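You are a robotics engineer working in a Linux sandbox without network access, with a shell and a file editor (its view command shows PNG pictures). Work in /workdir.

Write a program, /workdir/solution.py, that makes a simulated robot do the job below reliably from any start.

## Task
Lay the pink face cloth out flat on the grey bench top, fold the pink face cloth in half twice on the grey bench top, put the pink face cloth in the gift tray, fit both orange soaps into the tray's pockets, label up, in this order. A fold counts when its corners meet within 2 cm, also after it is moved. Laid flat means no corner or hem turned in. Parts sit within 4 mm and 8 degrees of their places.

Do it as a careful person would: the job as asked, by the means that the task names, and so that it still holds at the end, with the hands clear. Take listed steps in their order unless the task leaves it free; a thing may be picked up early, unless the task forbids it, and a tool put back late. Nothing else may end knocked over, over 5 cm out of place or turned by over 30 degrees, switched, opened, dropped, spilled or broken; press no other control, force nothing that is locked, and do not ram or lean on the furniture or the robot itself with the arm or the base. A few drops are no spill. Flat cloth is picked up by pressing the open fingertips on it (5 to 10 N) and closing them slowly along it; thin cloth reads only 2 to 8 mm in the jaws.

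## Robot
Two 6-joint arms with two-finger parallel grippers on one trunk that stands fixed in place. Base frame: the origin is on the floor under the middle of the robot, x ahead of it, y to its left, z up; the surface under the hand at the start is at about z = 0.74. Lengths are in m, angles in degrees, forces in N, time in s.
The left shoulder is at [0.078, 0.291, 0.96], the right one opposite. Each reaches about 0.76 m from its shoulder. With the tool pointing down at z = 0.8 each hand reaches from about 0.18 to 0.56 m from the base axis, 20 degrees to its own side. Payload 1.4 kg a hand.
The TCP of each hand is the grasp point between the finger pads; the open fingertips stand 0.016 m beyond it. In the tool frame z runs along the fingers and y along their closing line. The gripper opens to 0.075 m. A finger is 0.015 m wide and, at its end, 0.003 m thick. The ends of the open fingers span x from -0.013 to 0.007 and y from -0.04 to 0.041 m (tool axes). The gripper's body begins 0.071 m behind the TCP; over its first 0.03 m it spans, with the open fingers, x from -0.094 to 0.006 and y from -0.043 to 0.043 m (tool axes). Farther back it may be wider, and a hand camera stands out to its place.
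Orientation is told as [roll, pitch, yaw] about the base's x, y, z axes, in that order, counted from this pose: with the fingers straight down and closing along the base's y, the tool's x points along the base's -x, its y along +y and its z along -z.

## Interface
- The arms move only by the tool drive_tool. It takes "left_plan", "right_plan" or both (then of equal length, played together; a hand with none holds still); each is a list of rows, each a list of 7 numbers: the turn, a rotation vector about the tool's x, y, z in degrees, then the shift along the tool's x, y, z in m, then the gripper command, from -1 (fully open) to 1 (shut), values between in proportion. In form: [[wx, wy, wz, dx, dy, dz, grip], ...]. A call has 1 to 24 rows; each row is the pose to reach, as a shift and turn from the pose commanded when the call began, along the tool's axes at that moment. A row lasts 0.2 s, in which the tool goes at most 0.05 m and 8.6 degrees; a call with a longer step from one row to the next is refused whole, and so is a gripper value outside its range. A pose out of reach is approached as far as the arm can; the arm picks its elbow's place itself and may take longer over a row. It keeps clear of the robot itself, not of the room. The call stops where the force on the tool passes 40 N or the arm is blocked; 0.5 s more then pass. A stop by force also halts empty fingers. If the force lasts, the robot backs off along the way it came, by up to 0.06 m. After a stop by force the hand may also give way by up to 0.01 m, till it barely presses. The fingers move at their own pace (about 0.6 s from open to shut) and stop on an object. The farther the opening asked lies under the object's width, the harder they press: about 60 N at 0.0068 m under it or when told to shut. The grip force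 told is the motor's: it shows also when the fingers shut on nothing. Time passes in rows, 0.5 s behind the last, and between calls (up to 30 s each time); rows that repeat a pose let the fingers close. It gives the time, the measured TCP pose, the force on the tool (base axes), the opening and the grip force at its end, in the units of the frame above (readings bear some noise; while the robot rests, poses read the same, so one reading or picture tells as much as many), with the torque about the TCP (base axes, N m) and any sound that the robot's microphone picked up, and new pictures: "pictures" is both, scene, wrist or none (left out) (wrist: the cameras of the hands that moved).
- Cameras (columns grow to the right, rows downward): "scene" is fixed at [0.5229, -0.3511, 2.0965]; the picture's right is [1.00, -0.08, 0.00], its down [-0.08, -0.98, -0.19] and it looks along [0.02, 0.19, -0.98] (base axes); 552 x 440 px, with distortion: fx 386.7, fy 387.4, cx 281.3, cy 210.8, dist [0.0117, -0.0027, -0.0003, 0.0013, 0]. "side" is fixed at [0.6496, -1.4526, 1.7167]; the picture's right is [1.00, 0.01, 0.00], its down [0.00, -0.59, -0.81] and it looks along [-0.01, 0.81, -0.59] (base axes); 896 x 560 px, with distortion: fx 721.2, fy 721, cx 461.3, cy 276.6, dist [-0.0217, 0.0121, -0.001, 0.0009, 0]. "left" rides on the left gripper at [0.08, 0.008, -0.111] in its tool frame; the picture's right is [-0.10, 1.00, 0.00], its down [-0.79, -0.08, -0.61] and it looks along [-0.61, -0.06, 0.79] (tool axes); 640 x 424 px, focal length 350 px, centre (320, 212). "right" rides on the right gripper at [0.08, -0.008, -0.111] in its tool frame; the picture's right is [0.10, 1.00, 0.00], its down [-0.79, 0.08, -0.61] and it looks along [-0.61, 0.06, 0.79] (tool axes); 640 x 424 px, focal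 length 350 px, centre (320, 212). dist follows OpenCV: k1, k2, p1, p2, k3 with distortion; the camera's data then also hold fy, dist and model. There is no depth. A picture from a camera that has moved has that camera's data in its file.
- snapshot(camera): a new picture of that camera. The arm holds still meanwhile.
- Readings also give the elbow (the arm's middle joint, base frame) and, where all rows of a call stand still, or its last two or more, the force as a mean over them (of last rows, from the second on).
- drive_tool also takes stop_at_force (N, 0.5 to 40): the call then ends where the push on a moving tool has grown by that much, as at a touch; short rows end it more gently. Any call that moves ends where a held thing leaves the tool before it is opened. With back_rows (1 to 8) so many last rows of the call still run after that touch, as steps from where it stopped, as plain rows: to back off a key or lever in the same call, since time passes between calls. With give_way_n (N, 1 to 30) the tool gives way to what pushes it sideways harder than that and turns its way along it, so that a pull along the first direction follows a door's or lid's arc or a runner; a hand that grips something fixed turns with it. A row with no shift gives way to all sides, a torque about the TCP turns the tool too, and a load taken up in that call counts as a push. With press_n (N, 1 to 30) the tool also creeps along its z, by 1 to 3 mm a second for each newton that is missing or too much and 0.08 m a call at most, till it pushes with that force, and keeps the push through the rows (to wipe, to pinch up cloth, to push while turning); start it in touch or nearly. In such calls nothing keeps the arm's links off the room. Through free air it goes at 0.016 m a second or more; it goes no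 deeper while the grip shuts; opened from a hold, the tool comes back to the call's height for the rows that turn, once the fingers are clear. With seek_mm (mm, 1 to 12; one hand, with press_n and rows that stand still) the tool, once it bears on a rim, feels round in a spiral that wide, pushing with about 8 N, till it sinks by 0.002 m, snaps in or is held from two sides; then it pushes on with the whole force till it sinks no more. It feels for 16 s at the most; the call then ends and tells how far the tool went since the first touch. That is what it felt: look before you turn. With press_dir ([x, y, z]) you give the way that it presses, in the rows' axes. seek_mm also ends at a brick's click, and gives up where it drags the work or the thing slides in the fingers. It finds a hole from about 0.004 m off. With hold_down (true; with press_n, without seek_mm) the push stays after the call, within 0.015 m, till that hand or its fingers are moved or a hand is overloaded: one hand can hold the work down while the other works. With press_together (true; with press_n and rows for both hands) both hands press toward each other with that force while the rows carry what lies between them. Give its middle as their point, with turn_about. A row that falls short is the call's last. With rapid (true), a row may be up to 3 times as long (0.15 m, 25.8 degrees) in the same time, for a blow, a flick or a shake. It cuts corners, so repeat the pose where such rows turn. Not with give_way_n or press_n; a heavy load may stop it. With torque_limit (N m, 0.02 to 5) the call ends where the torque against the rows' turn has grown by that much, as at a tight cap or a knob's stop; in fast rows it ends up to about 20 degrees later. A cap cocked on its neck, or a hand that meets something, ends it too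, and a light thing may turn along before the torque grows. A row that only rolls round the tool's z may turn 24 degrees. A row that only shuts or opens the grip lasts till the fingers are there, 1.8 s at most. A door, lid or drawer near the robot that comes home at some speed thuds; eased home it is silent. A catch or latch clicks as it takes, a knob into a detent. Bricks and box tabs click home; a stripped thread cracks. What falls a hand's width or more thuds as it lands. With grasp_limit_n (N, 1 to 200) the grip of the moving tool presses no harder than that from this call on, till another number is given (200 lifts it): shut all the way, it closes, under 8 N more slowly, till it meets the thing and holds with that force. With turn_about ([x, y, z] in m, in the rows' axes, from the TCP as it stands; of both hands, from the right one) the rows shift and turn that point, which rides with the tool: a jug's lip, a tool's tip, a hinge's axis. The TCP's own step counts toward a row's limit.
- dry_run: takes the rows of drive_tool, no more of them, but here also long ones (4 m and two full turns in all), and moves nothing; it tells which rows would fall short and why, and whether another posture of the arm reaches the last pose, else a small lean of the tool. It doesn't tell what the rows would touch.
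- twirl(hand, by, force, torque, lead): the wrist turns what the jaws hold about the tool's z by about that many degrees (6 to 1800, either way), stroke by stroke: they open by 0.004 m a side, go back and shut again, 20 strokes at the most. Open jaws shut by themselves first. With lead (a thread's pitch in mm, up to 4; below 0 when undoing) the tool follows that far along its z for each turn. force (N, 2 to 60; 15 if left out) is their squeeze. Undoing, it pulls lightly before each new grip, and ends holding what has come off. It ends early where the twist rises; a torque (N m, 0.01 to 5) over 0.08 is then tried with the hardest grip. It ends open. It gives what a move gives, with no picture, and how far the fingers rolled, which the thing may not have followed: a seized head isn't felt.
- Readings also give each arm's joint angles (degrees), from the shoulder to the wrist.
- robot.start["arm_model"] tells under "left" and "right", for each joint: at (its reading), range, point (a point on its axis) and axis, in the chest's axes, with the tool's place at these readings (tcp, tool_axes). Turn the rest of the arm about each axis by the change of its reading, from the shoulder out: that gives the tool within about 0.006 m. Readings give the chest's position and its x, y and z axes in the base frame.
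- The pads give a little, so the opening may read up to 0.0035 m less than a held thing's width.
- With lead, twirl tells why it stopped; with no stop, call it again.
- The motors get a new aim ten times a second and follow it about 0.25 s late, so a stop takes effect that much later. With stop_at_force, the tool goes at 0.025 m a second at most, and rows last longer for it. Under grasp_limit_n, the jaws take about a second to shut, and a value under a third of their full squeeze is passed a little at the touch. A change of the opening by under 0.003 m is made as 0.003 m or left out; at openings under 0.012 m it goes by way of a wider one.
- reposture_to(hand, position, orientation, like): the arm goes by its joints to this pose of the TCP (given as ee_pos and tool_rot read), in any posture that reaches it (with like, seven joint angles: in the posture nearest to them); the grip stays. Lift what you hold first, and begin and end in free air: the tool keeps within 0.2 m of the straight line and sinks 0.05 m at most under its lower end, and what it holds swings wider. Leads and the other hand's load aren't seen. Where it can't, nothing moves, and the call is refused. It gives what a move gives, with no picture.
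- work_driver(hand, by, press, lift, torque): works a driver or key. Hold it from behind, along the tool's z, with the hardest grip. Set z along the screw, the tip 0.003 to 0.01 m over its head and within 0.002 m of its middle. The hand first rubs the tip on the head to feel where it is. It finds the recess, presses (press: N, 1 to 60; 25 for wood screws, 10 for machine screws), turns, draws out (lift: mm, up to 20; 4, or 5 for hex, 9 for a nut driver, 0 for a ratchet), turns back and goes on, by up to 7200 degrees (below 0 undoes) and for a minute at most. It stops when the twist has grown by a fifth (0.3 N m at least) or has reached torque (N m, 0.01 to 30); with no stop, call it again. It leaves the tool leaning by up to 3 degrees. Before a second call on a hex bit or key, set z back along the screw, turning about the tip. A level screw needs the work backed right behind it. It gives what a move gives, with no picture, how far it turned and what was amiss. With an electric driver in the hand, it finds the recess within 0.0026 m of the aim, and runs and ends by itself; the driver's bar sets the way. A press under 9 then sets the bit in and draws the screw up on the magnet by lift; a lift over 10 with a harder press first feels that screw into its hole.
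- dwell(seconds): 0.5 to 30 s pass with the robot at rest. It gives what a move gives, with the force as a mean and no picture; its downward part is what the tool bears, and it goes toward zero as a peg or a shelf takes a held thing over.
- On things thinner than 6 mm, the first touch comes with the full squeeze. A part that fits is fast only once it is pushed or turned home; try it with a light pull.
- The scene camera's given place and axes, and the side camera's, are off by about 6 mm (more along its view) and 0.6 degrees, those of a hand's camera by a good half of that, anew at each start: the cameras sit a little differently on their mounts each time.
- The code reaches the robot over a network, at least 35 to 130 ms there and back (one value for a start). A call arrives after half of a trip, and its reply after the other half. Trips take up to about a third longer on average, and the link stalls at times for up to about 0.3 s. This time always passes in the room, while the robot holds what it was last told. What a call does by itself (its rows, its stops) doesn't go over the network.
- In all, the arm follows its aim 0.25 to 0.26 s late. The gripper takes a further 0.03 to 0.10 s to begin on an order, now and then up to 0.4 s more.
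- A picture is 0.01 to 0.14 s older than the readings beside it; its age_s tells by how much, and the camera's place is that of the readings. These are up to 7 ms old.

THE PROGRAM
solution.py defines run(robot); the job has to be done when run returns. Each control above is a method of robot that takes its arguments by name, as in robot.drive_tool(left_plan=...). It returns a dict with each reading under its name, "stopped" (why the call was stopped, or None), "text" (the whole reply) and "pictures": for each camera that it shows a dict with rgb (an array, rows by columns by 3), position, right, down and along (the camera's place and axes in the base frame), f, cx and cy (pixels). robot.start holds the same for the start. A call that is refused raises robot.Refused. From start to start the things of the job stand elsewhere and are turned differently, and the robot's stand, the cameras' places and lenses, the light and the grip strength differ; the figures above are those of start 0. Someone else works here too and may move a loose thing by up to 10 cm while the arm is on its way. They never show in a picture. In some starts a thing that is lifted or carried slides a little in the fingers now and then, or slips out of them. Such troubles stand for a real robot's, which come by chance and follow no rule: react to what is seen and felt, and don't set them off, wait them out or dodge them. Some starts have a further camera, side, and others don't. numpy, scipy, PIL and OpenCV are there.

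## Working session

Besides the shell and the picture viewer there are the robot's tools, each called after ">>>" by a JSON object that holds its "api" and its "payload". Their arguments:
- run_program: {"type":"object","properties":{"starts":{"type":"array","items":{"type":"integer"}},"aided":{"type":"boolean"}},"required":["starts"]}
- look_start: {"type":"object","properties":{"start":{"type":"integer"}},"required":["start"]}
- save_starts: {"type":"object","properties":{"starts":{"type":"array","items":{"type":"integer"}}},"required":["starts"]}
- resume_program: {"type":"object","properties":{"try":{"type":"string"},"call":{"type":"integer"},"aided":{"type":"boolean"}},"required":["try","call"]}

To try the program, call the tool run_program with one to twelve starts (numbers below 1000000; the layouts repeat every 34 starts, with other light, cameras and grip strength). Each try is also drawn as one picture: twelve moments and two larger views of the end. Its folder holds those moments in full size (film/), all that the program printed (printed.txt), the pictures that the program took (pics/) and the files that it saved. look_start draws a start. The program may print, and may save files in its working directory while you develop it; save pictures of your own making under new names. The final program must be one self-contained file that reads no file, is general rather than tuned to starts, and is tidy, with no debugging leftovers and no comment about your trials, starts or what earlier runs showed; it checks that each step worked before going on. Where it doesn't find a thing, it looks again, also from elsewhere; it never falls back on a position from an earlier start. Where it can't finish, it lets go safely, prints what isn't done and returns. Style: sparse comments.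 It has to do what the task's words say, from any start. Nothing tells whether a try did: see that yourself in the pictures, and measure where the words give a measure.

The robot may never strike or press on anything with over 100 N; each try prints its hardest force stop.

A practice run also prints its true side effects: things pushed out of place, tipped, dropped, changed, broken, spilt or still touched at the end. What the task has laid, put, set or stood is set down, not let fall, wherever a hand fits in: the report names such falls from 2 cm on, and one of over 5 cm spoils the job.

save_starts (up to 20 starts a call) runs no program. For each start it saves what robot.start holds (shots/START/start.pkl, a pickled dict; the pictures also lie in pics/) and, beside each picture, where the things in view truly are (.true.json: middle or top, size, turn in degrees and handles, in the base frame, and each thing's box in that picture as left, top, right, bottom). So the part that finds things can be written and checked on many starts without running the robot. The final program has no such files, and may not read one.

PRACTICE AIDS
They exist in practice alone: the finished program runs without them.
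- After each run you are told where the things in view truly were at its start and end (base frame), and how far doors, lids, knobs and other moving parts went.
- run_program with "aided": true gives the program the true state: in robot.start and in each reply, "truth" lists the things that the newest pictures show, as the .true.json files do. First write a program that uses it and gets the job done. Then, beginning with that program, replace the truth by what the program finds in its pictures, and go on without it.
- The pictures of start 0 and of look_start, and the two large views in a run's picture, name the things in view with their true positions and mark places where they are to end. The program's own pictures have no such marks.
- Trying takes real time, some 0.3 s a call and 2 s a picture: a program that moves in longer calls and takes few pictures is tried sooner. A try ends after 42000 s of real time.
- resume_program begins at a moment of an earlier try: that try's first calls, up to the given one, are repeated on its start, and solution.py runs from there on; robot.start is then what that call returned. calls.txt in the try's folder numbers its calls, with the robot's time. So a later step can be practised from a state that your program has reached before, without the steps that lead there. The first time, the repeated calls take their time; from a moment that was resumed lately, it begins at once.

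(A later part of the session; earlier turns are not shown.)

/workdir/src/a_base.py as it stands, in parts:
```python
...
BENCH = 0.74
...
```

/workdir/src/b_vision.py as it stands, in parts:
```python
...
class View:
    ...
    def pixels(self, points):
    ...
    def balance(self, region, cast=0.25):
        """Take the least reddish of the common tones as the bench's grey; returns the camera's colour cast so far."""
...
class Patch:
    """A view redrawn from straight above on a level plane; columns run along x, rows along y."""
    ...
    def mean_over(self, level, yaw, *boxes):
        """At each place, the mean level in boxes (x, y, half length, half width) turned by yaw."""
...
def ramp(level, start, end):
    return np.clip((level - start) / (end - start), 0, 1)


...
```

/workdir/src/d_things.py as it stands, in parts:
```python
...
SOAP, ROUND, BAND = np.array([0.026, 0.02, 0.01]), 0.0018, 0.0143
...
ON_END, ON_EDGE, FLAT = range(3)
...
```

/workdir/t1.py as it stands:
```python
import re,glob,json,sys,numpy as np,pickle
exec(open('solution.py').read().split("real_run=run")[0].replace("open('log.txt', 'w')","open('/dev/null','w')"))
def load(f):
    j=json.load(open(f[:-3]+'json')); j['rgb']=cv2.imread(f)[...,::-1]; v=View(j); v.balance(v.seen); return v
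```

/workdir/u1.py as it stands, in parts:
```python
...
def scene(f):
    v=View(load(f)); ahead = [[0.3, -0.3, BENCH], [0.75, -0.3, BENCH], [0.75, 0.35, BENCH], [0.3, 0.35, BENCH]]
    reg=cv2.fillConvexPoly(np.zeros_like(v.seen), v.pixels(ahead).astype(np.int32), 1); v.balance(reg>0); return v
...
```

```bash
cd /workdir; cat src/a_base.py src/b_vision.py
```

```text
"""Spread a face cloth, fold it twice, lay it in the gift tray and seat two soaps."""
import itertools
import math
import re

import cv2
import numpy as np
from scipy.optimize import least_squares
from scipy.spatial.transform import Rotation as Rot

BENCH = 0.74
TIP = 0.016
SPAN = 0.075
CLOTH = 0.265
SIGN = {'left': 1.0, 'right': -1.0}
HANDS = tuple(SIGN)
UP = np.array([0.0, 0.0, 1.0])
DOWN = np.diag([-1.0, 1.0, -1.0])


class Failed(Exception):
    """A step that did not work."""


# ---------------------------------------------------------------- geometry

def norm(v):
    return float(np.linalg.norm(v))


def unit(v):
    return np.asarray(v, float) / max(norm(v), 1e-9)


def bearing(v):
    return math.degrees(math.atan2(v[1], v[0]))


def heading(a):
    return np.array([math.cos(math.radians(a)), math.sin(math.radians(a))])


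def left_of(v):
    return np.array([-v[1], v[0]])


def wrap(a, period=360):
    return (a + period / 2) % period - period / 2


def rx(a):
    c, s = math.cos(a), math.sin(a)
    return np.array([[1, 0, 0], [0, c, -s], [0, s, c]])


def ry(a):
    c, s = math.cos(a), math.sin(a)
    return np.array([[c, 0, s], [0, 1, 0], [-s, 0, c]])


def rz(a):
    c, s = math.cos(a), math.sin(a)
    return np.array([[c, -s, 0], [s, c, 0], [0, 0, 1]])


def turn_of(vector):
    return cv2.Rodrigues(np.asarray(vector, float))[0]


def turn_between(a, b):
    return Rot.from_matrix(a.T @ b).as_rotvec()


def tool(yaw, pitch=0.0, roll=0.0):
    """Fingers down and closing across `yaw`; pitch points them along it, roll to its left."""
    return rz(math.radians(yaw)) @ rx(math.radians(roll)) @ ry(-math.radians(pitch)) @ DOWN


def over(xy, height, R):
    """TCP position that has the fingertips `height` above the bench at xy."""
    return np.array([xy[0], xy[1], BENCH + height]) - TIP * R[:, 2]


def tips(p, R):
    return p + TIP * R[:, 2]


# ---------------------------------------------------------------- arm model

UPPER, FORE, WRIST, BEND = 0.264, 0.2522, 0.0737, math.radians(13.76)
HAND = np.array([0.044, 0.0, 0.1666])
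LIMITS = np.radians([[-144, 169], [-84, 114], [38, 171], [-82, 82], [7, 173], [-112, 112]])
STIFFNESS = np.array([80.0, 80.0, 80.0, 10.0, 10.0, 10.0])
FRICTION = np.radians([0.3, 1.2, 0.9, 0.65, 0.4, 0.55])
# Spheres round the gripper, the wrist and the camera: tool x, y, z and radius.
BULK = np.array([[0, 0.03, 0, 0.012], [0, -0.03, 0, 0.012], [-0.02, 0.04, -0.09, 0.022],
                 [-0.02, -0.04, -0.09, 0.022], [-0.06, 0, -0.095, 0.045],
                 [-0.044, 0, -0.1666, 0.069], [0.09, 0, -0.111, 0.02]])
PLATFORM = np.array([0.175, 0.41, 0.865])


def base_of(hand):
    return np.array([0.06, 0.3 * SIGN[hand], 0.96])


def forward(hand, q):
    """TCP position, orientation and position Jacobian at joint angles q."""
    s = SIGN[hand]
    A = rz(-s * q[0])

    def link(a):
        return A[:, 0] * math.sin(a) + UP * math.cos(a)

    shoulder = base_of(hand) + 0.02 * A[:, 0]
    elbow = shoulder + UPPER * link(q[1])
    knuckle = elbow + FORE * link(q[1] + q[2] - BEND)
    pitch = q[1] + q[2] + q[3]
    wrist = knuckle + WRIST * link(pitch)
    B = A @ ry(pitch - math.pi)
    C = B @ rx(s * (q[4] - math.pi / 2))
    R = C @ rz(s * q[5]) @ DOWN
    p = wrist + R @ HAND
    axes = np.array([-s * UP, A[:, 1], A[:, 1], A[:, 1], s * B[:, 0], s * C[:, 2]])
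    points = np.array([base_of(hand), shoulder, elbow, knuckle, wrist, wrist])
    return p, R, np.cross(axes, p - points).T


def inverse(hand, p, R):
    s = SIGN[hand]
    w = p - R @ HAND - base_of(hand)
    azimuth = math.atan2(w[1], w[0])
    M = rz(-azimuth) @ R @ DOWN
    pitch = math.atan2(M[0, 2], M[2, 2]) + math.pi
    x = math.hypot(w[0], w[1]) - 0.02 - WRIST * math.sin(pitch)
    z = w[2] - WRIST * math.cos(pitch)
    k = (x * x + z * z - UPPER ** 2 - FORE ** 2) / (2 * UPPER * FORE)
    if abs(k) > 1:
        return None
    bend = math.acos(k)
    lift = math.atan2(x, z) - math.atan2(FORE * math.sin(bend), UPPER + FORE * k)
    side = math.asin(-max(-1.0, min(1.0, M[1, 2])))
    return np.array([-s * azimuth, lift, bend + BEND, pitch - lift - bend - BEND,
                     s * side + math.pi / 2, s * math.atan2(M[1, 0], M[1, 1])])


def reaches(hand, p, R):
    q = inverse(hand, p, R)
    if q is None or (q < LIMITS[:, 0]).any() or (q > LIMITS[:, 1]).any():
        return False
    centres = p + BULK[:, :3] @ R.T
    beyond = np.maximum(np.c_[centres[:, 0], abs(centres[:, 1]), centres[:, 2]] - PLATFORM, 0)
    post = np.linalg.norm(centres[:, :2] - base_of(hand)[:2], axis=1) - 0.06
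    return bool((np.minimum(np.linalg.norm(beyond, axis=1), post) > BULK[:, 3]).all())


def gap_between(a, b):
    """Free room between two grippers at poses a and b."""
    ca, cb = a[0] + BULK[:, :3] @ a[1].T, b[0] + BULK[:, :3] @ b[1].T
    return float((np.linalg.norm(ca[:, None] - cb, axis=2) - BULK[:, 3, None] - BULK[:, 3]).min())


def leaning(hand, xy, height, R):
    """The pose nearest to R with the fingertips at a place, leaning as far as the reach needs."""
    out = unit(np.asarray(xy) - base_of(hand)[:2])
    axis = np.array([out[1], -out[0], 0])
    for twist in (0, 10, -10, 20, -20, 35, -35):
        for tilt in [*range(0, 76, 2), *range(-2, -30, -2)]:
            Q = turn_of(axis * math.radians(tilt)) @ rz(math.radians(twist)) @ R
            if reaches(hand, over(xy, height, Q), Q):
                return over(xy, height, Q), Q
    raise Failed(f'the {hand} hand cannot reach [{xy[0]:.2f}, {xy[1]:.2f}]')


def grasps(hand, xy, wanted, slack=0):
    """Ways to set the fingertips down at xy, near one of the (yaw, roll) wanted: (cost, orientation)."""
    found = []
    margin = 0.012 * unit(np.asarray(xy) - base_of(hand)[:2])
    for rank, (yaw, roll) in enumerate(wanted):
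        for off in range(-slack, slack + 1, 10 if slack > 20 else 5):
            for pitch in range(-32, 37, 4):
                R = tool(yaw + off, pitch, roll)
                if all(reaches(hand, over(xy + k * margin, z, R), R) for k, z in ((-0.5, -0.02), (1, 0), (1, 0.04))):
                    found.append((abs(off) + 0.7 * abs(pitch) + 12 * rank, R))
    return sorted(found, key=lambda f: f[0])


def across(direction):
    """Both ways of closing the fingers across a direction."""
    return [(bearing(direction), 0), (bearing(direction) + 180, 0)]


def along(inward, lean):
    """Both ways of closing the fingers along a direction, pointing into it by `lean`."""
    return [(bearing(inward) - 90, lean), (bearing(inward) + 90, -lean)]


def yaw_of(R):
    return bearing(R[:, 1]) - 90


def pitch_of(R):
    return math.degrees(math.asin(R[:2, 2] @ heading(yaw_of(R))))


# ---------------------------------------------------------------- pictures

# Corners of a finger in the tool frame, y counted outward from its pad.
FINGER = np.array([[0.008, 0, 0.016], [0.008, 0.003, 0.016], [-0.013, 0, 0.016], [-0.013, 0.003, 0.016],
                   [0.007, 0.025, -0.05], [0.007, -0.001, -0.05], [-0.05, -0.001, -0.05],
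                   [-0.04, 0.028, -0.05], [0.007, 0.025, -0.075]])
HOUSING = np.array([[x, y, z] for x in (0.006, -0.09) for y in (-0.046, 0.046) for z in (-0.056, -0.1)])


class View:
    """A picture with its camera, and its colours as measured against the grey bench."""

    def __init__(self, picture):
        self.rgb = np.asarray(picture['rgb'], np.float32)
        self.at = np.array(picture['position'], float)
        u, _, vt = np.linalg.svd([picture['right'], picture['down'], picture['along']])
        self.axes = u @ vt
        self.K = np.array([[picture['f'], 0, picture['cx']],
                           [0, picture.get('fy') or picture['f'], picture['cy']], [0, 0, 1.0]])
        self.dist = np.array(np.zeros(5) if picture.get('dist') is None else picture['dist'], float)
        self.seen = np.ones(self.rgb.shape[:2], np.uint8)
        self.grey = None

    def pixels(self, points):
        c = (np.asarray(points, float) - self.at) @ self.axes.T
        depth = np.maximum(c[..., 2], 1e-3)
        x, y = c[..., 0] / depth, c[..., 1] / depth
        k1, k2, p1, p2, k3 = self.dist
        r2 = np.minimum(x * x + y * y, 2.0)
        g = 1 + r2 * (k1 + r2 * (k2 + r2 * k3))
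        x, y = x * g + 2 * p1 * x * y + p2 * (r2 + 2 * x * x), y * g + p1 * (r2 + 2 * y * y) + 2 * p2 * x * y
        return np.stack([self.K[0, 0] * x + self.K[0, 2], self.K[1, 1] * y + self.K[1, 2]], -1)

    def hide(self, points):
        hull = cv2.convexHull(self.pixels(points).astype(np.int32))
        cv2.fillConvexPoly(self.seen, hull, 0)
        cv2.polylines(self.seen, [hull], True, 0, 4)

    def hide_gripper(self, p, R, width):
        for part in [HOUSING] + [(FINGER + [0, width / 2, 0]) * [1, s, 1] for s in (1, -1)]:
            self.hide(p + part @ R.T)

    def hide_pink(self):
        r, g, b = cv2.split(cv2.blur(self.rgb, (5, 5)) / self.grey)
        pink = (r > 1.1 * g) & (g - b < 0.03 * g + 0.4 * (r - g))
        pink = cv2.morphologyEx(pink.astype(np.uint8), cv2.MORPH_OPEN, np.ones((7, 7), np.uint8))
        self.seen[cv2.dilate(pink, np.ones((9, 9), np.uint8)) > 0] = 0

    def mount_error(self, p, R, width):
        """How far the camera sits from its given place, in tool axes, going by the fingertips."""
        ends = p + np.array([[0.007, s * (width / 2 + 0.0016), TIP] for s in (1, -1)]) @ R.T
        grey = cv2.GaussianBlur(self.rgb.mean(2), (0, 0), 0.8)
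        found = []
        for u, v in self.pixels(ends).astype(int):
            window = grey[v - 30:v + 40, u - 32:u + 33]
            dark, bright = np.percentile(window, (4, 60))
            labels = cv2.connectedComponents((window < (dark + bright) / 2).astype(np.uint8))[1]
            rows, columns = np.nonzero(labels == np.bincount(labels[-1], minlength=2)[1:].argmax() + 1)
            if bright < 1.6 * dark or not len(rows) or rows.min() < 3:
                return None
            end = columns[rows < rows.min() + 3]
            if np.ptp(end) > 14:
                return None
            found.append([u - 32 + end.mean(), v - 30 + rows.min() - 0.5])
        fit = least_squares(lambda d: (self.pixels(ends - R @ d) - found).ravel(), np.zeros(3), x_scale=0.001)
        return fit.x if abs(fit.fun).max() < 4 and norm(fit.x) < 0.015 else None

    def balance(self, region, cast=0.25):
        """Take the least reddish of the common tones as the bench's grey; returns the camera's colour cast so far."""
        rgb = cv2.blur(self.rgb, (5, 5))
        px = rgb[(region > 0) & (rgb.max(2) < 250) & (rgb.min(2) > 45)][::3]
        red, blue = np.log(px[:, [0, 2]] / px[:, 1:2]).T
        if len(px) > 2000:
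            cast = np.clip(np.percentile(red, 15), -0.25, cast)
        plain = (abs(red - cast) < 0.145) & (abs(blue + 0.05 + 0.5 * cast) < 0.18)
        self.grey = np.median(px[plain], 0) if plain.sum() > 200 else np.full(3, 160.0)
        return cast


class Patch:
    """A view redrawn from straight above on a level plane; columns run along x, rows along y."""

    def __init__(self, view, low, high, res, z=BENCH + 0.003):
        self.low, self.res = np.array(low, float), res
        xs, ys = np.meshgrid(np.arange(low[0], high[0], res), np.arange(low[1], high[1], res))
        uv = view.pixels(np.stack([xs, ys, np.full_like(xs, z)], -1)).astype(np.float32)
        rgb = cv2.remap(view.rgb, uv, None, cv2.INTER_LINEAR, borderMode=cv2.BORDER_REPLICATE)
        self.seen = cv2.remap(view.seen, uv, None, cv2.INTER_NEAREST) > 0
        self.xy = np.stack([xs, ys], -1)
        rgb = cv2.GaussianBlur(rgb, (0, 0), 0.8)
        self.glare = rgb[..., 0] > 249
        rgb = rgb * (view.grey[1] / view.grey)
        self.light = rgb[..., 1] / view.grey[1]
        self.red = (rgb[..., 0] - rgb[..., 1]) / (rgb[..., 1] + 12)
        self.yellow = (rgb[..., 1] - rgb[..., 2]) / (rgb[..., 1] + 12)
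        self.rgb = rgb  #DEV

    def place(self, px):
        return self.low + np.asarray(px, float) * self.res

    def pink(self):
        level = np.where(self.yellow < 0.03 + 0.4 * self.red, self.red, 0).astype(np.float32)
        size = int(0.03 / self.res) | 1
        smooth = cv2.blur(level, (size // 5 | 1, size // 5 | 1))
        peak = cv2.dilate(smooth, np.ones((size, size), np.uint8))
        # The cloth is the first thing to be overexposed, and then loses its colour.
        mask = (level > np.clip(0.5 * peak, 0.06, 0.17)) | (self.glare & (self.yellow < 0.09))
        mask &= self.seen & (self.light > 0.2)
        return cv2.morphologyEx(mask.astype(np.uint8), cv2.MORPH_OPEN, np.ones((3, 3), np.uint8))

    def rim(self):
        """The points round the largest pink area."""
        mask = cv2.morphologyEx(self.pink(), cv2.MORPH_CLOSE, np.ones((5, 5), np.uint8))
        contours = cv2.findContours(mask, cv2.RETR_EXTERNAL, cv2.CHAIN_APPROX_NONE)[0]
        return self.place(max(contours, key=cv2.contourArea)[:, 0]) if contours else None

    def wood(self):
        return ramp(self.yellow, 0.08, 0.18) * ramp(self.red, -0.08, -0.02) * self.seen

    def mean_over(self, level, yaw, *boxes):
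        """At each place, the mean level in boxes (x, y, half length, half width) turned by yaw."""
        half = int(max(math.hypot(abs(x) + a, abs(y) + b) for x, y, a, b in boxes) / self.res) + 2
        xy = np.stack(np.meshgrid(*[np.arange(-half, half + 1) * self.res] * 2), -1)
        u, v = xy @ heading(yaw), xy @ heading(yaw + 90)
        kernel = sum(np.clip(0.5 + np.minimum(a - abs(u - x), b - abs(v - y)) / self.res, 0, 1)
                     for x, y, a, b in boxes)
        return cv2.filter2D(level.astype(np.float32), -1, kernel / kernel.sum(), borderType=cv2.BORDER_CONSTANT)


def ramp(level, start, end):
    return np.clip((level - start) / (end - start), 0, 1)


def fit_line(points):
    middle = points.mean(0)
    return middle, np.linalg.svd(points - middle, full_matrices=False)[2][0]


def crossing(a, b):
    return a[0] + a[1] * np.linalg.solve(np.c_[a[1], -b[1]], b[0] - a[0])[0]


def bends(ring, near, far):
    """By how many degrees a closed line turns left at each point, between its stretches before and after."""
    ahead, behind = np.roll(ring, -far, 0) - np.roll(ring, -near, 0), np.roll(ring, near, 0) - np.roll(ring, far, 0)
    return wrap(np.degrees(np.arctan2(*ahead.T[::-1]) - np.arctan2(*behind.T[::-1])))


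def peaks(levels, reach, least):
    return (levels >= np.max([np.roll(levels, k) for k in range(-reach, reach + 1)], 0)) & (levels > least)


class Corner:
    def __init__(self, index, xy, inward, angle):
        self.index, self.xy, self.inward, self.angle = index, xy, inward, angle


class Outline:
    """The cloth's silhouette: points 2 mm apart, anticlockwise, and its corners."""

    STEP = 0.002

    def __init__(self, points):
        if cv2.contourArea(points.astype(np.float32), True) < 0:
            points = points[::-1]
        points = sum(np.roll(points, k, 0) for k in range(-2, 3)) / 5
        ring = np.vstack([points, points[:1]])
        run = np.r_[0, np.cumsum(np.linalg.norm(np.diff(ring, axis=0), axis=1))]
        at = np.arange(0, run[-1], self.STEP)
        self.points = np.c_[np.interp(at, run, ring[:, 0]), np.interp(at, run, ring[:, 1])]
        m = cv2.moments((self.points * 1000).astype(np.float32))
        self.area = m['m00'] / 1e6
        self.centre = np.array([m['m10'], m['m01']]) / m['m00'] / 1000
        self.corners = self.find_corners()

    def stretch(self, a, b):
        return self.points[np.arange(a, b + 1) % len(self.points)]

    def find_corners(self):
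        bend = bends(self.points, 3, 14)
        bend, corners = sum(np.roll(bend, k) for k in range(-3, 4)) / 7, []
        for i in np.flatnonzero(peaks(bend, 12, 38)):
            arc = self.stretch(i - 14, i + 14)
            inward = unit(unit(arc[-1] - arc[-12]) + unit(arc[0] - arc[11]))
            near = self.stretch(i - 6, i + 6)
            k = int(np.argmin(near @ inward))
            corners.append(Corner(i + k - 6, near[k], inward, 180 - bend[i]))
        return corners

    def between(self, a, b):
        return self.stretch(a.index, a.index + (b.index - a.index) % len(self.points))

    def bulge(self, a, b):
        """How far the outline strays from the straight line from corner a on to corner b."""
        return float(abs((self.between(a, b) - a.xy) @ left_of(unit(b.xy - a.xy))).max())

    def quad(self):
        """The four crossings of the sides of the enclosing rectangle, each side fitted by itself."""
        box = cv2.boxPoints(cv2.minAreaRect((self.points * 1000).astype(np.float32))) / 1000
        if cv2.contourArea(box.astype(np.float32), True) < 0:
            box = box[::-1]
        ends = [int(np.argmin(np.linalg.norm(self.points - c, axis=1))) for c in box]
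        lines = []
        for a, b in zip(ends, ends[1:] + ends[:1]):
            side = self.stretch(a, a + (b - a) % len(self.points))
            lines.append(fit_line(side[len(side) // 10:len(side) - len(side) // 10]))
        return np.array([crossing(lines[i - 1], lines[i]) for i in range(4)])

    def is_like(self, other):
        return np.linalg.norm(self.points[::5, None] - other.points, axis=2).min(1).mean() < 0.005

    def is_flat(self):
        if self.area < 0.955 * CLOTH ** 2:
            return False
        quad = self.quad()
        sides = np.linalg.norm(quad - np.roll(quad, 1, 0), axis=1)
        cut = max(np.linalg.norm(self.points - c, axis=1).min() for c in quad)
        return sides.min() > 0.955 * CLOTH and cut < 0.011

    def is_folded(self, length, width):
        """Whether it is about a rectangle of these shares of the cloth's side."""
        if not -0.04 < self.area / CLOTH ** 2 - length * width < 0.075:
            return False
        quad = self.quad()
        sides = np.sort(np.linalg.norm(quad - np.roll(quad, 1, 0), axis=1))
        return abs(sides - 0.01 - CLOTH * np.repeat([width, length], 2)).max() < 0.035


def find_cloth(view):
    patch = Patch(view, (0.05, -0.85), (1.0, 0.95), 0.0015)
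    mask = cv2.morphologyEx(patch.pink(), cv2.MORPH_CLOSE, np.ones((3, 3), np.uint8))
    contours = cv2.findContours(mask, cv2.RETR_EXTERNAL, cv2.CHAIN_APPROX_NONE)[0]
    best, most = None, 0.03
    for contour in contours:
        if 0.006 < cv2.contourArea(contour) * patch.res ** 2 < 1.4 * CLOTH ** 2:
            inside = cv2.drawContours(np.zeros_like(mask), [contour], 0, 1, -1) > 0
            pinkness = np.percentile(patch.red[inside] - patch.yellow[inside], 80)
            if pinkness > most:
                best, most = contour, pinkness
    return None if best is None else Outline(patch.place(best[:, 0]))


def match_outline(view, points, xy, radius, search, z):
    """Where a hand camera sees the stretch of the outline round xy: the shift, or None."""
    res, half = 0.001, 1.5 * radius + search
    patch = Patch(view, xy - half, xy + half, res, BENCH + z)
    sample = np.where(patch.seen, 2.0 * patch.pink() - 1, 0)
    pad = int(search / res)
    drawn = np.zeros(np.add(sample.shape, 2 * pad), np.uint8)
    cv2.fillPoly(drawn, [np.round(((points - patch.low) / res + pad) * 8).astype(np.int32)], 1, shift=3)
    drawn = 2 * drawn.astype(np.float32) - 1
    shifts = (pad - np.stack(np.meshgrid(np.arange(2 * pad + 1), np.arange(2 * pad + 1)), -1)) * res
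    shift = np.zeros(2)
    for spread in (max(radius, 0.8 * search), radius, radius):
        weight = np.exp(-((patch.xy - xy - shift) ** 2).sum(-1) / (2 * spread ** 2)) * patch.seen
        if (weight * (sample > 0)).sum() < 0.03 * weight.sum():
            return None
        score = cv2.matchTemplate(drawn, (sample * weight / weight.sum()).astype(np.float32), cv2.TM_CCORR)
        best = np.unravel_index(np.argmax(score - 0.015 * (shifts ** 2).sum(-1) / search ** 2), score.shape)
        shift = shifts[best]
    DBG['match'] = round(float(score[best]), 2)  #DEV
    return shift if score[best] > 0.7 and abs(shift).max() < search else None


def span_of(view, xy, way, out, heights):
    """The length of a fold's lower part from its free end to its crease, along the side near xy; or None."""
    span = 0.0
    for ahead, z in zip((way, -way), heights):
        rim = Patch(view, xy - 0.17, xy + 0.17, 0.0008, BENCH + z).rim()
        if rim is None:
            return None
        x, y = np.array([ahead, out]) @ (rim - xy).T
        end = abs(y - 0.015) < 0.05
        end &= x > x[end].max(initial=0) - 0.02
        depth = y[end].max(initial=0) - y
        lane = end & (depth > 0.025) & (depth < 0.06)
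        if not lane.any():
            return None
        span += np.median(x[lane])
    return span


def corner_gap(view, xy, way, z):
    """How far a packet's inner layers stand out from its top corner near xy, or None; its spine lies that `way`.

    Seen aslant, the top corner at height z is the last sharp bend of the silhouette's stepped end.
    """
    rim, axes = Patch(view, xy - 0.07, xy + 0.07, 0.0005, BENCH + z).rim(), np.array([way, left_of(way)])
    if rim is None:
        return None
    rim = (rim - view.at[:2]) @ axes.T
    outer, bend = rim[np.argmin(rim @ [1, 0.6])], bends(rim, 0, 8)
    bend *= np.sign(bend.sum())
    tops = rim[peaks(bend, 5, 35) & (np.linalg.norm(rim - outer, axis=1) < 0.04) & (rim[:, 1] < outer[1] + 0.004)]
    top = max(tops, key=lambda p: p[0], default=outer)
    near = (rim - top)[rim[:, 1] < top[1] + 0.035]
    out = near[near[:, 0] <= 0.6 * near[:, 0].min()]
    gap = [out[:, 0].min(), out[np.argmin(out.sum(1)), 1]] + 0.008 * top / (view.at[2] - BENCH - z)
    DBG['gap'] = (gap * 1000).round(1)  #DEV
    return math.hypot(gap[0], max(gap[1], 0)) if gap[0] < -0.005 else None
```

```bash
cd /workdir; sed -n 288,540p src/e_cloth.py
```

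```text
            if by_edge:
                places = {h: c.xy - SIGN[h] * 0.018 * side + 0.012 * inward for h, c in ends.items()}
                options = {h: grasps(h, places[h] + self.shift[h], along(inward, 7), 20) for h in HANDS}
            else:
                places = {h: c.xy + 0.02 * c.inward for h, c in ends.items()}
                options = {h: grasps(h, places[h] + self.shift[h], across(c.inward), 40) for h, c in ends.items()}
            for hand in HANDS:
                xy, z = self.lay_stop(hand, 0, 0)
                finals = [tool(yaw_of(R) + square, 12) for _, R in options[hand]]
                options[hand] = [o for o, R in zip(options[hand], finals)
                                 if abs(wrap(yaw_of(R) - bearing(xy - base_of(hand)[:2]))) < 106]
            found = pair_of_grasps(places, options, 0.025)
            if found:
                cost, turns = found
                spots = {h: Spot(places[h] + 0.016 * inward, c.xy, turns[h], inward) if by_edge
                         else Spot(places[h], c.xy, turns[h]) for h, c in ends.items()}
                cost = (0.2 * cost + 0.1 * abs(square) + 0.5 * max(abs(square) - 68, 0)
                        + (0 if by_edge else 15 + 20 * (pair[0] is b)))
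                yield cost, spots, {h: tool(yaw_of(turns[h]) + square, 12) for h in HANDS}

    def hang_and_lay(self, outline, spots, turns):
        """Lift a hem till the cloth hangs free, then draw it down flat toward the robot."""
        log('LAY', 'corner' if spots['left'].inward is None else 'edge', *[s.mark.round(2) for s in spots.values()])  #DEV

        def ways(*stops):
            return {h: [self.lay_stop(h, share * x, z) for x, z in stops] for h in HANDS}

        share = 1.0
        while share > 0.75 and max(norm(way[0][0] + self.shift[h] - base_of(h)[:2])
                                   for h, way in ways((0.34, 0)).items()) > 0.73:
            share -= 0.02

        self.tried += [s.mark for s in spots.values()]
        if not (self.pinch(outline.points, spots, 0.044)
                and self.carry({h: [(s.at, 0.04)] for h, s in spots.items()}, {h: s.R for h, s in spots.items()})):
            return
        if spots['left'].inward is None and min(map(self.rig.width, HANDS)) < 0.00235:
            log('NOTE thin corner')  #DEV
            return
        # A thick hold may be a crease and not a corner: it is used only when met for the second time.
        doubled = [h for h in spots if self.rig.width(h) > 0.0056]
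        if doubled and not self.doubled:
            log('NOTE doubled')  #DEV
            self.doubled = [spots[h].mark for h in doubled]
            return
        self.doubled = 2 * [self.place(0, SIGN[h] * CLOTH / 2) for h in doubled]
        if self.carry(ways((0.15, 0.2), (0.26, 0.31), (0.34, 0.295)), turns, 0.03, hold=3):
            self.carry(ways((0.34, 0.275), (0.34, 0.275), (0.25, 0.24), (0.16, 0.165), (0.095, 0.09), (0.06, 0.055),
                            (0.035, 0.032), (0.015, 0.017), (0, 0.008)), turns, 0.12, rapid=True)
        else:
            log('NOTE lay lost')  #DEV
            # What is still held is drawn out rather than let down in a heap.
            self.carry(ways((0.14, 0.13), (0, 0.02), (-0.03, 0.008)), turns, 0.03)

    def drags_to_bring(self, outline, a, b):
        """Drags by either end of a hem, costed by how well it then lies for both hands."""
        drags = []
        for corner, other, sign in ((a, b, 1), (b, a, -1)):
            for x in np.arange(0.0, 0.26, 0.03):
                for y in np.arange(-0.13, 0.2, 0.03):
                    to = self.place(x, y)
                    swing, buckle = swing_of(corner.xy, outline.centre, to)
                    if buckle < 20 and norm(to - corner.xy) > 0.05:
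                        end = to + rz(math.radians(swing))[:2, :2] @ (other.xy - corner.xy)
                        cost = (norm(to - self.place(0.04, 0.13 * sign)) ** 2
                                + norm(end - self.place(0.04, -0.13 * sign)) ** 2
                                + 20 * min((end - self.near) @ self.ahead + 0.03, 0) ** 2)
                        drags.append((cost + 0.01 * self.staleness(corner.xy) + 0.001 * buckle, corner, to))
        return drags

    def drags_to_open(self, outline):
        """Long outward drags, by the corners that look most like the cloth's own."""
        drags, care = [], 4.0 if outline.area > 0.7 * CLOTH ** 2 else 1.5
        for corner in outline.corners:
            for x, y, cost in ((-0.03, 0.12, 0), (-0.03, 0.04, 3), (0, -0.12, 15), (0.24, 0.17, 45), (0.2, -0.1, 55)):
                to = self.place(x, y)
                way = to - corner.xy
                if norm(way) > 0.08:
                    cost += (2 * max(corner.angle - 100, 0) + 15 * self.staleness(corner.xy)
                             + 20 * unit(way) @ corner.inward + 250 * (corner.xy - outline.centre) @ self.ahead
                             + 200 * max(0.23 - norm(way), 0) + care * swing_of(corner.xy, outline.centre, to)[1])
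                    drags.append((cost, corner, to))
        return drags

    def within_reach(self, drags):
        """For each corner its cheapest drag that a hand can make: (hand, spot, where to)."""
        options, done = {}, set()
        for _, corner, to in sorted(drags, key=lambda d: d[0]):
            at = corner.xy + 0.02 * corner.inward
            if corner not in options:
                options[corner] = [(*o, h) for h in HANDS
                                   for o in grasps(h, at + self.shift[h], across(corner.inward), 60)[:1]]
            usable = [o for o in options[corner] if norm(to - base_of(o[2])[:2]) < 0.62]
            if usable and corner not in done:
                done.add(corner)
                _, R, hand = min(usable, key=lambda o: o[0])
                yield hand, Spot(at, corner.xy, R), to

    def drag(self, outline, hand, spot, to):
        self.tried.append(spot.mark)
        log('PULL', hand, spot.mark, to)  #DEV
        if self.pinch(outline.points, {hand: spot}, 0.044, 3):
            way, azimuth = to - spot.mark, bearing(to - base_of(hand)[:2])
            yaw = wrap(yaw_of(spot.R) - azimuth) + swing_of(spot.mark, outline.centre, to)[0]
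            if self.carry({hand: [(spot.at + 0.15 * way, 0.04)]}, {hand: spot.R}, 0.03):
                self.doubled = []
                self.carry({hand: [(spot.at + 0.9 * way, 0.025), (spot.at + way, 0.007)]},
                           {hand: tool(azimuth + np.clip(yaw, -95, 95))}, 0.03)

    def shake_out(self, outline):
        holds = []
        for corner, depth in itertools.product(outline.corners, (0.025, 0.045, 0.07)):
            at = corner.xy + depth * corner.inward
            inside, outside = -self.overhang(at), (abs(self.in_tray(at)) - TRAY[:2]).max()
            for hand in HANDS if max(inside, outside) > 0.033 else ():
                holds += [(cost + 600 * depth + 25 * self.staleness(corner.xy), hand, Spot(at, corner.xy, R), inside > 0)
                          for cost, R in grasps(hand, at + self.shift[hand], across(corner.inward), 60)[:1]]
        if not holds:
            raise Failed('no hand can pinch the cloth')
        _, hand, spot, on_bed = min(holds, key=lambda h: h[0])
        self.hoist(outline, hand, spot, 0.044, level=BED_LEVEL * on_bed)

    def unpack(self, outline):
        """Take the packet out of the tray by the corner of its top layer, so that it falls open."""
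        hand, (quad, u, v) = 'right', self.frame_of(outline, self.spine)
        at = quad[1] + 0.04 * u + 0.025 * v
        inside = self.in_tray(at) - BED[:2]
        at = at + self.tray[1][:2, :2] @ (np.clip(inside, 0.033 - HALF_BED, HALF_BED - 0.033) - inside)
        for _, R in grasps(hand, at + self.shift[hand], across(u + v), 60)[:1]:
            self.hoist(outline, hand, Spot(at, quad[1], R), 0.032, push=4.0, level=BED_LEVEL + self.floor[hand] + 0.007)

    def hoist(self, outline, hand, spot, width, **options):
        """Lift the cloth by one point till it hangs free, and draw it down over the work area."""
        log('SHAKE', hand, spot.at, options)  #DEV
        self.tried.append(spot.mark)
        self.doubled = []
        base, near = base_of(hand)[:2], self.place(0, 0.05 * SIGN[hand] - 0.03)
        far = near + 0.22 * self.ahead
        far = base + min(norm(far - base), 0.62) * unit(far - base)
        turn = {hand: tool(bearing(far - base))}
        if (self.pinch(outline.points, {hand: spot}, width, 3, **options)
                and self.carry({hand: [(spot.at, 0.1)]}, {hand: spot.R})
                and self.carry({hand: [(spot.at, 0.33), (far, 0.4)]}, turn, 0.035, hold=4)):
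            self.carry({hand: [(far, 0.3), ((far + near) / 2, 0.1), (near, 0.025), (near, 0.007)]}, turn, 0.035)

    def moves(self, outline, stuck):
        """The moves that may spread the cloth further, the best first."""
        hems = self.hems(outline) if outline.area > 0.56 * CLOTH ** 2 else []
        holds = [(doubt + cost, *hold) for doubt, *hem in hems[:4] for cost, *hold in self.hem_holds(*hem)]
        log('  holds', [round(h[0]) for h in holds], [round(h[0]) for h in hems])  #DEV
        for cost, *hold in sorted(holds, key=lambda h: h[0])[:3]:
            if cost < hems[0][0] + 55 + 20 * stuck:
                yield self.hang_and_lay, *hold
        for drags in [self.drags_to_bring(outline, *hem[1:]) for hem in hems[:1]] + [self.drags_to_open(outline)]:
            for drag in self.within_reach(drags):
                yield self.drag, *drag
        yield self.shake_out,

    def spread(self, outline, tangled):
        """Work on the cloth till it lies flat where both hands can fold it."""
        stuck, best, idle = 0, 0.0, 6 * tangled
        for _ in range(40):
            if outline.is_flat() and self.near_corners(outline):
                return outline
            if outline.area > best + 0.002:
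                best, idle = outline.area, idle * (not best)
            if idle > (11 if outline.area > 0.7 * CLOTH ** 2 else 5) or self.touches_tray(outline):
                moves, best, idle = [(self.shake_out,)], 0.0, -1
            else:
                moves = list(itertools.islice(self.moves(outline, stuck), stuck // 2 + 1))
            move, *details = moves[stuck // 2 % len(moves)]
            before, outline = outline, self.attempt(move, outline, *details)
            stuck, idle = stuck + 1 if outline.is_like(before) else 0, idle + 1
        raise Failed('the cloth does not lie flat')

    # Folding

    def frame_of(self, outline, ahead=None):
        """The outline's corners, near left, near right, far right, far left, and its axes."""
        quad = outline.quad()
        inward = np.array([left_of(unit(side)) for side in np.roll(quad, -1, 0) - quad])
        quad = np.roll(quad, -int(np.argmax(inward @ (self.ahead if ahead is None else ahead))), 0)
        return quad, unit(quad[2] + quad[3] - quad[0] - quad[1]), unit(quad[0] + quad[3] - quad[1] - quad[2])

    def steady(self, hand, *poses, least=-12):
        """Orientations of one pitch for the fingertips at places (xy, yaw, roll), or None."""
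        for pitch in sorted(range(least, 45, 2), key=abs):
            turns = [tool(yaw, pitch, roll) for _, yaw, roll in poses]
            places = [xy + self.shift[hand] for xy, *_ in poses]
            if all(reaches(hand, over(xy + k * unit(xy - base_of(hand)[:2]), z, R), R)
                   for xy, R in zip(places, turns) for k, z in ((-0.006, -0.02), (0.012, 0), (0.012, 0.04))):
                return turns
        return None

    def near_corners(self, outline):
        """The pinches for the first fold, if the flat cloth lies well for it."""
        quad, u, v = self.frame_of(outline)
        if norm((quad[0] + quad[1]) / 2 - self.near) > 0.07 or u @ self.ahead < 0.95:
            return None
        spots = {}
        for hand, corner in zip(HANDS, quad):
            s = SIGN[hand]
            at, yaw = corner - s * 0.022 * v + 0.036 * u, bearing(-s * v)
            turns = self.steady(hand, (at - 0.019 * u, yaw, s * 5), (corner - s * 0.022 * v + 0.13 * u, yaw, 0), least=14)
            if not turns:
                return None
            spots[hand] = Spot(at, corner, turns[1], u, 0.003)
        return spots

    def unroll(self, pins, level, width, rock=0.0, sweep=0.0):
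        """Undo a pinch: one finger pins the layers down while the other lets their edge out.

        The pinning finger leaves by a `sweep` over the edge, which lays it down if it still stands.
        """
        def stop(spot, w, z, out):
            xy, *rest = spot.stop(w, z, rock * w)
            return xy - out * sweep * spot.inward, *rest

        def stops(*steps):
            return {h: [stop(s, w, self.floor[h] + level + z, out) for w, z, out in steps] for h, s in pins.items()}

        widths = np.linspace(0.014, width, math.ceil((width - 0.014) / 0.009) + 1)
        self.carry(stops(*[(w, 0, 0) for w in widths]), hold=1)
        dev_phase(self, 'open', len(pins) % 2 + 1)  #DEV
        self.carry(stops((width, 0.009, 0), (width, 0.018, 0.1), (width, 0.025, 0.8), (width, 0.047, 1)))
        dev_phase(self, 'swept', len(pins) % 2 + 1)  #DEV

    def pat(self, pins, aside, level):
        """Pat the top layer beside the pins from the inside out, which lays down a ridge that a pinch has left."""
        dev_pat(self, 'prepat', pins)  #DEV
        steps = [(x, z, 0.008) for x in (0.022, 0.008, -0.006, -0.02) for z in (0.023, 0, 0, 0.023)]
        steps = [(0.022, 0.048, 0.008), *steps, (-0.02, 0.03, 0.03)]
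        self.carry({h: [(s.at + aside + x * s.inward, self.floor[h] + level + z, w, s.R) for x, z, w in steps]
                    for h, s in pins.items()}, None, 0.009)
        dev_pat(self, 'patted', pins)  #DEV

    def spans(self, hands, way, layers):
        """The length of the fold's lower part as each hand sees it, or None."""
        spans = []
        for hand in hands:
            out = left_of(way) * SIGN[hand]
            heights = self.lift[hand] + self.floor[hand] + np.array([0.001 + 0.004 * layers, 0.011 * layers])
            spans.append(span_of(self.rig.hand_view(hand), tips(*self.rig.pose(hand))[:2], way, out, heights))
        log('  SPAN', [s and round(1000 * s, 1) for s in spans], 0)  #DEV
        return None if None in spans else np.array(spans)

    def lay_on(self, shape, marks, ends, turns, way, layers, stages, veer=0.0):
        """Bring held edges down on `ends` by sight, steeply so that nothing slides, and let them unroll.

        Each stage is (stops, search, trust, spans, gains). The cameras look along the hem and judge that
        distance poorly, so it counts only by a share. The crease is steered to `spans` from the far edge.
        The gains are for its place, for its slant, and for taking back what earlier stages have pulled.
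        The edges `veer` to the left only on the last leg, where that no longer rolls the crease aslant.
```

```bash
cd /workdir; cat > t3.py <<'E'
exec(open('t1.py').read())
import random
from multiprocessing import Pool
def one(f):
    v=load(f)
    region = cv2.fillConvexPoly(np.zeros_like(v.seen), v.pixels([[0.3, -0.3, BENCH], [0.75, -0.3, BENCH], [0.75, 0.35, BENCH], [0.3, 0.35, BENCH]]).astype(np.int32), 1); v.balance(region)
    patch = Patch(v, (0.1, -0.7),(0.78, 0.6), 0.002, BENCH+0.002 + 2 * SOAP[ON_END])
    out=[]
    for lo,hi in ((0.3,1.1),(0.2,0.8),(0.4,0.8)):
        orange, (a, b), scores = ramp(patch.red + patch.yellow, lo,hi) * patch.seen, SOAP[1:], []
        margin = [(s * (a + 0.009), 0, 0.004, b) for s in (1, -1)] + [(0, s * (b + 0.009), a, 0.004) for s in (1, -1)]
        for yaw in range(0, 180, 10):
            scores.append(patch.mean_over(orange, yaw, (0, 0, a, b)) - patch.mean_over(orange, yaw, *margin))
        best=np.max(scores,0); r,c=np.unravel_index(best.argmax(),best.shape)
        out.append((round(float(best.max()),2),patch.xy[r,c].round(2).tolist()))
    return f,out
fs=[sorted(glob.glob(d+'/pics/*scene.png'))[k] for d in sorted(glob.glob('runs/090_start*'))+sorted(glob.glob('runs/08[789]_start*'))[::3] for k in (1,-1) if glob.glob(d+'/pics/*scene.png')]
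with Pool(6) as p:
    for f,o in p.map(one,fs+['runs/090_start250/pics/277_scene.png']): print(f[5:],o)
E
python3 t3.py; nproc
```

```text
090_start240/pics/003_scene.png [(0.35, [0.27, -0.29]), (0.62, [0.27, -0.29]), (0.48, [0.27, -0.29])]
090_start240/pics/241_scene.png [(0.35, [0.43, -0.21]), (0.6, [0.28, -0.22]), (0.54, [0.43, -0.21])]
090_start241/pics/003_scene.png [(0.33, [0.27, -0.3]), (0.6, [0.27, -0.3]), (0.47, [0.27, -0.3])]
090_start241/pics/291_scene.png [(0.34, [0.27, -0.3]), (0.61, [0.27, -0.3]), (0.48, [0.27, -0.3])]
090_start242/pics/003_scene.png [(0.32, [0.24, -0.29]), (0.58, [0.24, -0.29]), (0.45, [0.24, -0.29])]
090_start242/pics/233_scene.png [(0.33, [0.48, -0.33]), (0.57, [0.24, -0.29]), (0.53, [0.48, -0.33])]
090_start243/pics/003_scene.png [(0.39, [0.3, -0.16]), (0.67, [0.3, -0.16]), (0.54, [0.3, -0.16])]
090_start243/pics/249_scene.png [(0.41, [0.45, -0.29]), (0.65, [0.3, -0.16]), (0.57, [0.45, -0.29])]
090_start244/pics/003_scene.png [(0.3, [0.58, -0.32]), (0.54, [0.22, -0.28]), (0.5, [0.58, -0.32])]
090_start244/pics/240_scene.png [(0.35, [0.36, -0.3]), (0.53, [0.22, -0.28]), (0.53, [0.58, -0.32])]
090_start245/pics/003_scene.png [(0.31, [0.26, -0.28]), (0.56, [0.26, -0.28]), (0.42, [0.26, -0.28])]
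090_start245/pics/305_scene.png [(0.27, [0.53, -0.44]), (0.49, [0.27, -0.2]), (0.43, [0.53, -0.44])]
090_start246/pics/003_scene.png [(0.44, [0.25, -0.32]), (0.72, [0.25, -0.32]), (0.61, [0.25, -0.32])]
090_start246/pics/236_scene.png [(0.44, [0.36, -0.3]), (0.72, [0.25, -0.32]), (0.61, [0.36, -0.3])]
090_start247/pics/003_scene.png [(0.33, [0.3, -0.16]), (0.6, [0.3, -0.16]), (0.46, [0.3, -0.16])]
090_start247/pics/269_scene.png [(0.32, [0.3, -0.16]), (0.58, [0.3, -0.16]), (0.49, [0.44, -0.12])]
090_start248/pics/003_scene.png [(0.23, [0.29, -0.13]), (0.44, [0.29, -0.13]), (0.31, [0.56, -0.05])]
090_start248/pics/271_scene.png [(0.31, [0.44, -0.24]), (0.47, [0.44, -0.24]), (0.51, [0.44, -0.24])]
090_start249/pics/003_scene.png [(0.47, [0.32, -0.32]), (0.76, [0.32, -0.32]), (0.65, [0.32, -0.32])]
090_start249/pics/244_scene.png [(0.42, [0.33, -0.24]), (0.72, [0.33, -0.24]), (0.6, [0.33, -0.24])]
090_start250/pics/003_scene.png [(0.23, [0.34, -0.14]), (0.37, [0.34, -0.14]), (0.34, [0.34, -0.14])]
090_start250/pics/292_scene.png [(0.36, [0.29, -0.22]), (0.64, [0.29, -0.22]), (0.47, [0.29, -0.22])]
090_start251/pics/003_scene.png [(0.39, [0.33, -0.21]), (0.66, [0.33, -0.21]), (0.53, [0.33, -0.21])]
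090_start251/pics/356_scene.png [(0.4, [0.52, -0.26]), (0.67, [0.33, -0.21]), (0.56, [0.52, -0.26])]
087_start1192/pics/003_scene.png [(0.2, [0.29, -0.33]), (0.41, [0.29, -0.33]), (0.29, [0.52, -0.1])]
087_start1192/pics/306_scene.png [(0.26, [0.44, -0.25]), (0.44, [0.4, 0.04]), (0.42, [0.44, -0.25])]
087_start1198/pics/003_scene.png [(0.21, [0.23, -0.3]), (0.44, [0.23, -0.3]), (0.27, [0.41, -0.23])]
087_start1198/pics/342_scene.png [(0.2, [0.22, -0.3]), (0.42, [0.22, -0.3]), (0.28, [0.41, -0.23])]
087_start1203/pics/003_scene.png [(0.18, [0.43, -0.09]), (0.31, [0.33, -0.24]), (0.26, [0.44, -0.18])]
087_start1203/pics/393_scene.png [(0.32, [0.53, -0.28]), (0.45, [0.39, 0.08]), (0.53, [0.53, -0.28])]
087_start1210/pics/003_scene.png [(0.23, [0.3, -0.28]), (0.45, [0.3, -0.28]), (0.32, [0.56, -0.17])]
087_start1210/pics/443_scene.png [(0.32, [0.5, -0.39]), (0.56, [0.35, 0.07]), (0.55, [0.5, -0.39])]
088_start1192/pics/003_scene.png [(0.2, [0.29, -0.33]), (0.41, [0.29, -0.33]), (0.29, [0.52, -0.1])]
088_start1192/pics/397_scene.png [(0.25, [0.44, -0.25]), (0.39, [0.3, -0.26]), (0.41, [0.44, -0.25])]
088_start1198/pics/003_scene.png [(0.21, [0.23, -0.3]), (0.44, [0.23, -0.3]), (0.27, [0.41, -0.23])]
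088_start1198/pics/370_scene.png [(0.31, [0.32, -0.36]), (0.52, [0.37, 0.05]), (0.5, [0.32, -0.36])]
088_start1203/pics/003_scene.png [(0.18, [0.43, -0.09]), (0.31, [0.33, -0.24]), (0.26, [0.44, -0.18])]
088_start1203/pics/413_scene.png [(0.3, [0.53, -0.28]), (0.46, [0.38, 0.08]), (0.5, [0.53, -0.28])]
088_start1210/pics/003_scene.png [(0.23, [0.3, -0.28]), (0.44, [0.3, -0.28]), (0.32, [0.56, -0.17])]
088_start1210/pics/368_scene.png [(0.33, [0.51, -0.39]), (0.48, [0.51, -0.39]), (0.55, [0.51, -0.39])]
089_start1192/pics/003_scene.png [(0.2, [0.29, -0.33]), (0.41, [0.29, -0.33]), (0.29, [0.52, -0.1])]
089_start1192/pics/323_scene.png [(0.27, [0.44, -0.25]), (0.45, [0.42, -0.03]), (0.44, [0.44, -0.25])]
089_start1198/pics/003_scene.png [(0.21, [0.23, -0.3]), (0.44, [0.23, -0.3]), (0.27, [0.41, -0.23])]
089_start1198/pics/365_scene.png [(0.3, [0.32, -0.36]), (0.51, [0.36, 0.05]), (0.5, [0.32, -0.36])]
089_start1203/pics/003_scene.png [(0.18, [0.43, -0.09]), (0.31, [0.33, -0.24]), (0.26, [0.44, -0.18])]
089_start1203/pics/378_scene.png [(0.3, [0.53, -0.28]), (0.43, [0.52, -0.28]), (0.5, [0.53, -0.28])]
089_start1210/pics/003_scene.png [(0.23, [0.3, -0.28]), (0.45, [0.3, -0.28]), (0.32, [0.41, -0.18])]
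089_start1210/pics/374_scene.png [(0.32, [0.51, -0.39]), (0.47, [0.51, -0.39]), (0.53, [0.51, -0.39])]
090_start250/pics/277_scene.png [(0.36, [0.29, -0.22]), (0.64, [0.29, -0.22]), (0.47, [0.29, -0.22])]
2
```

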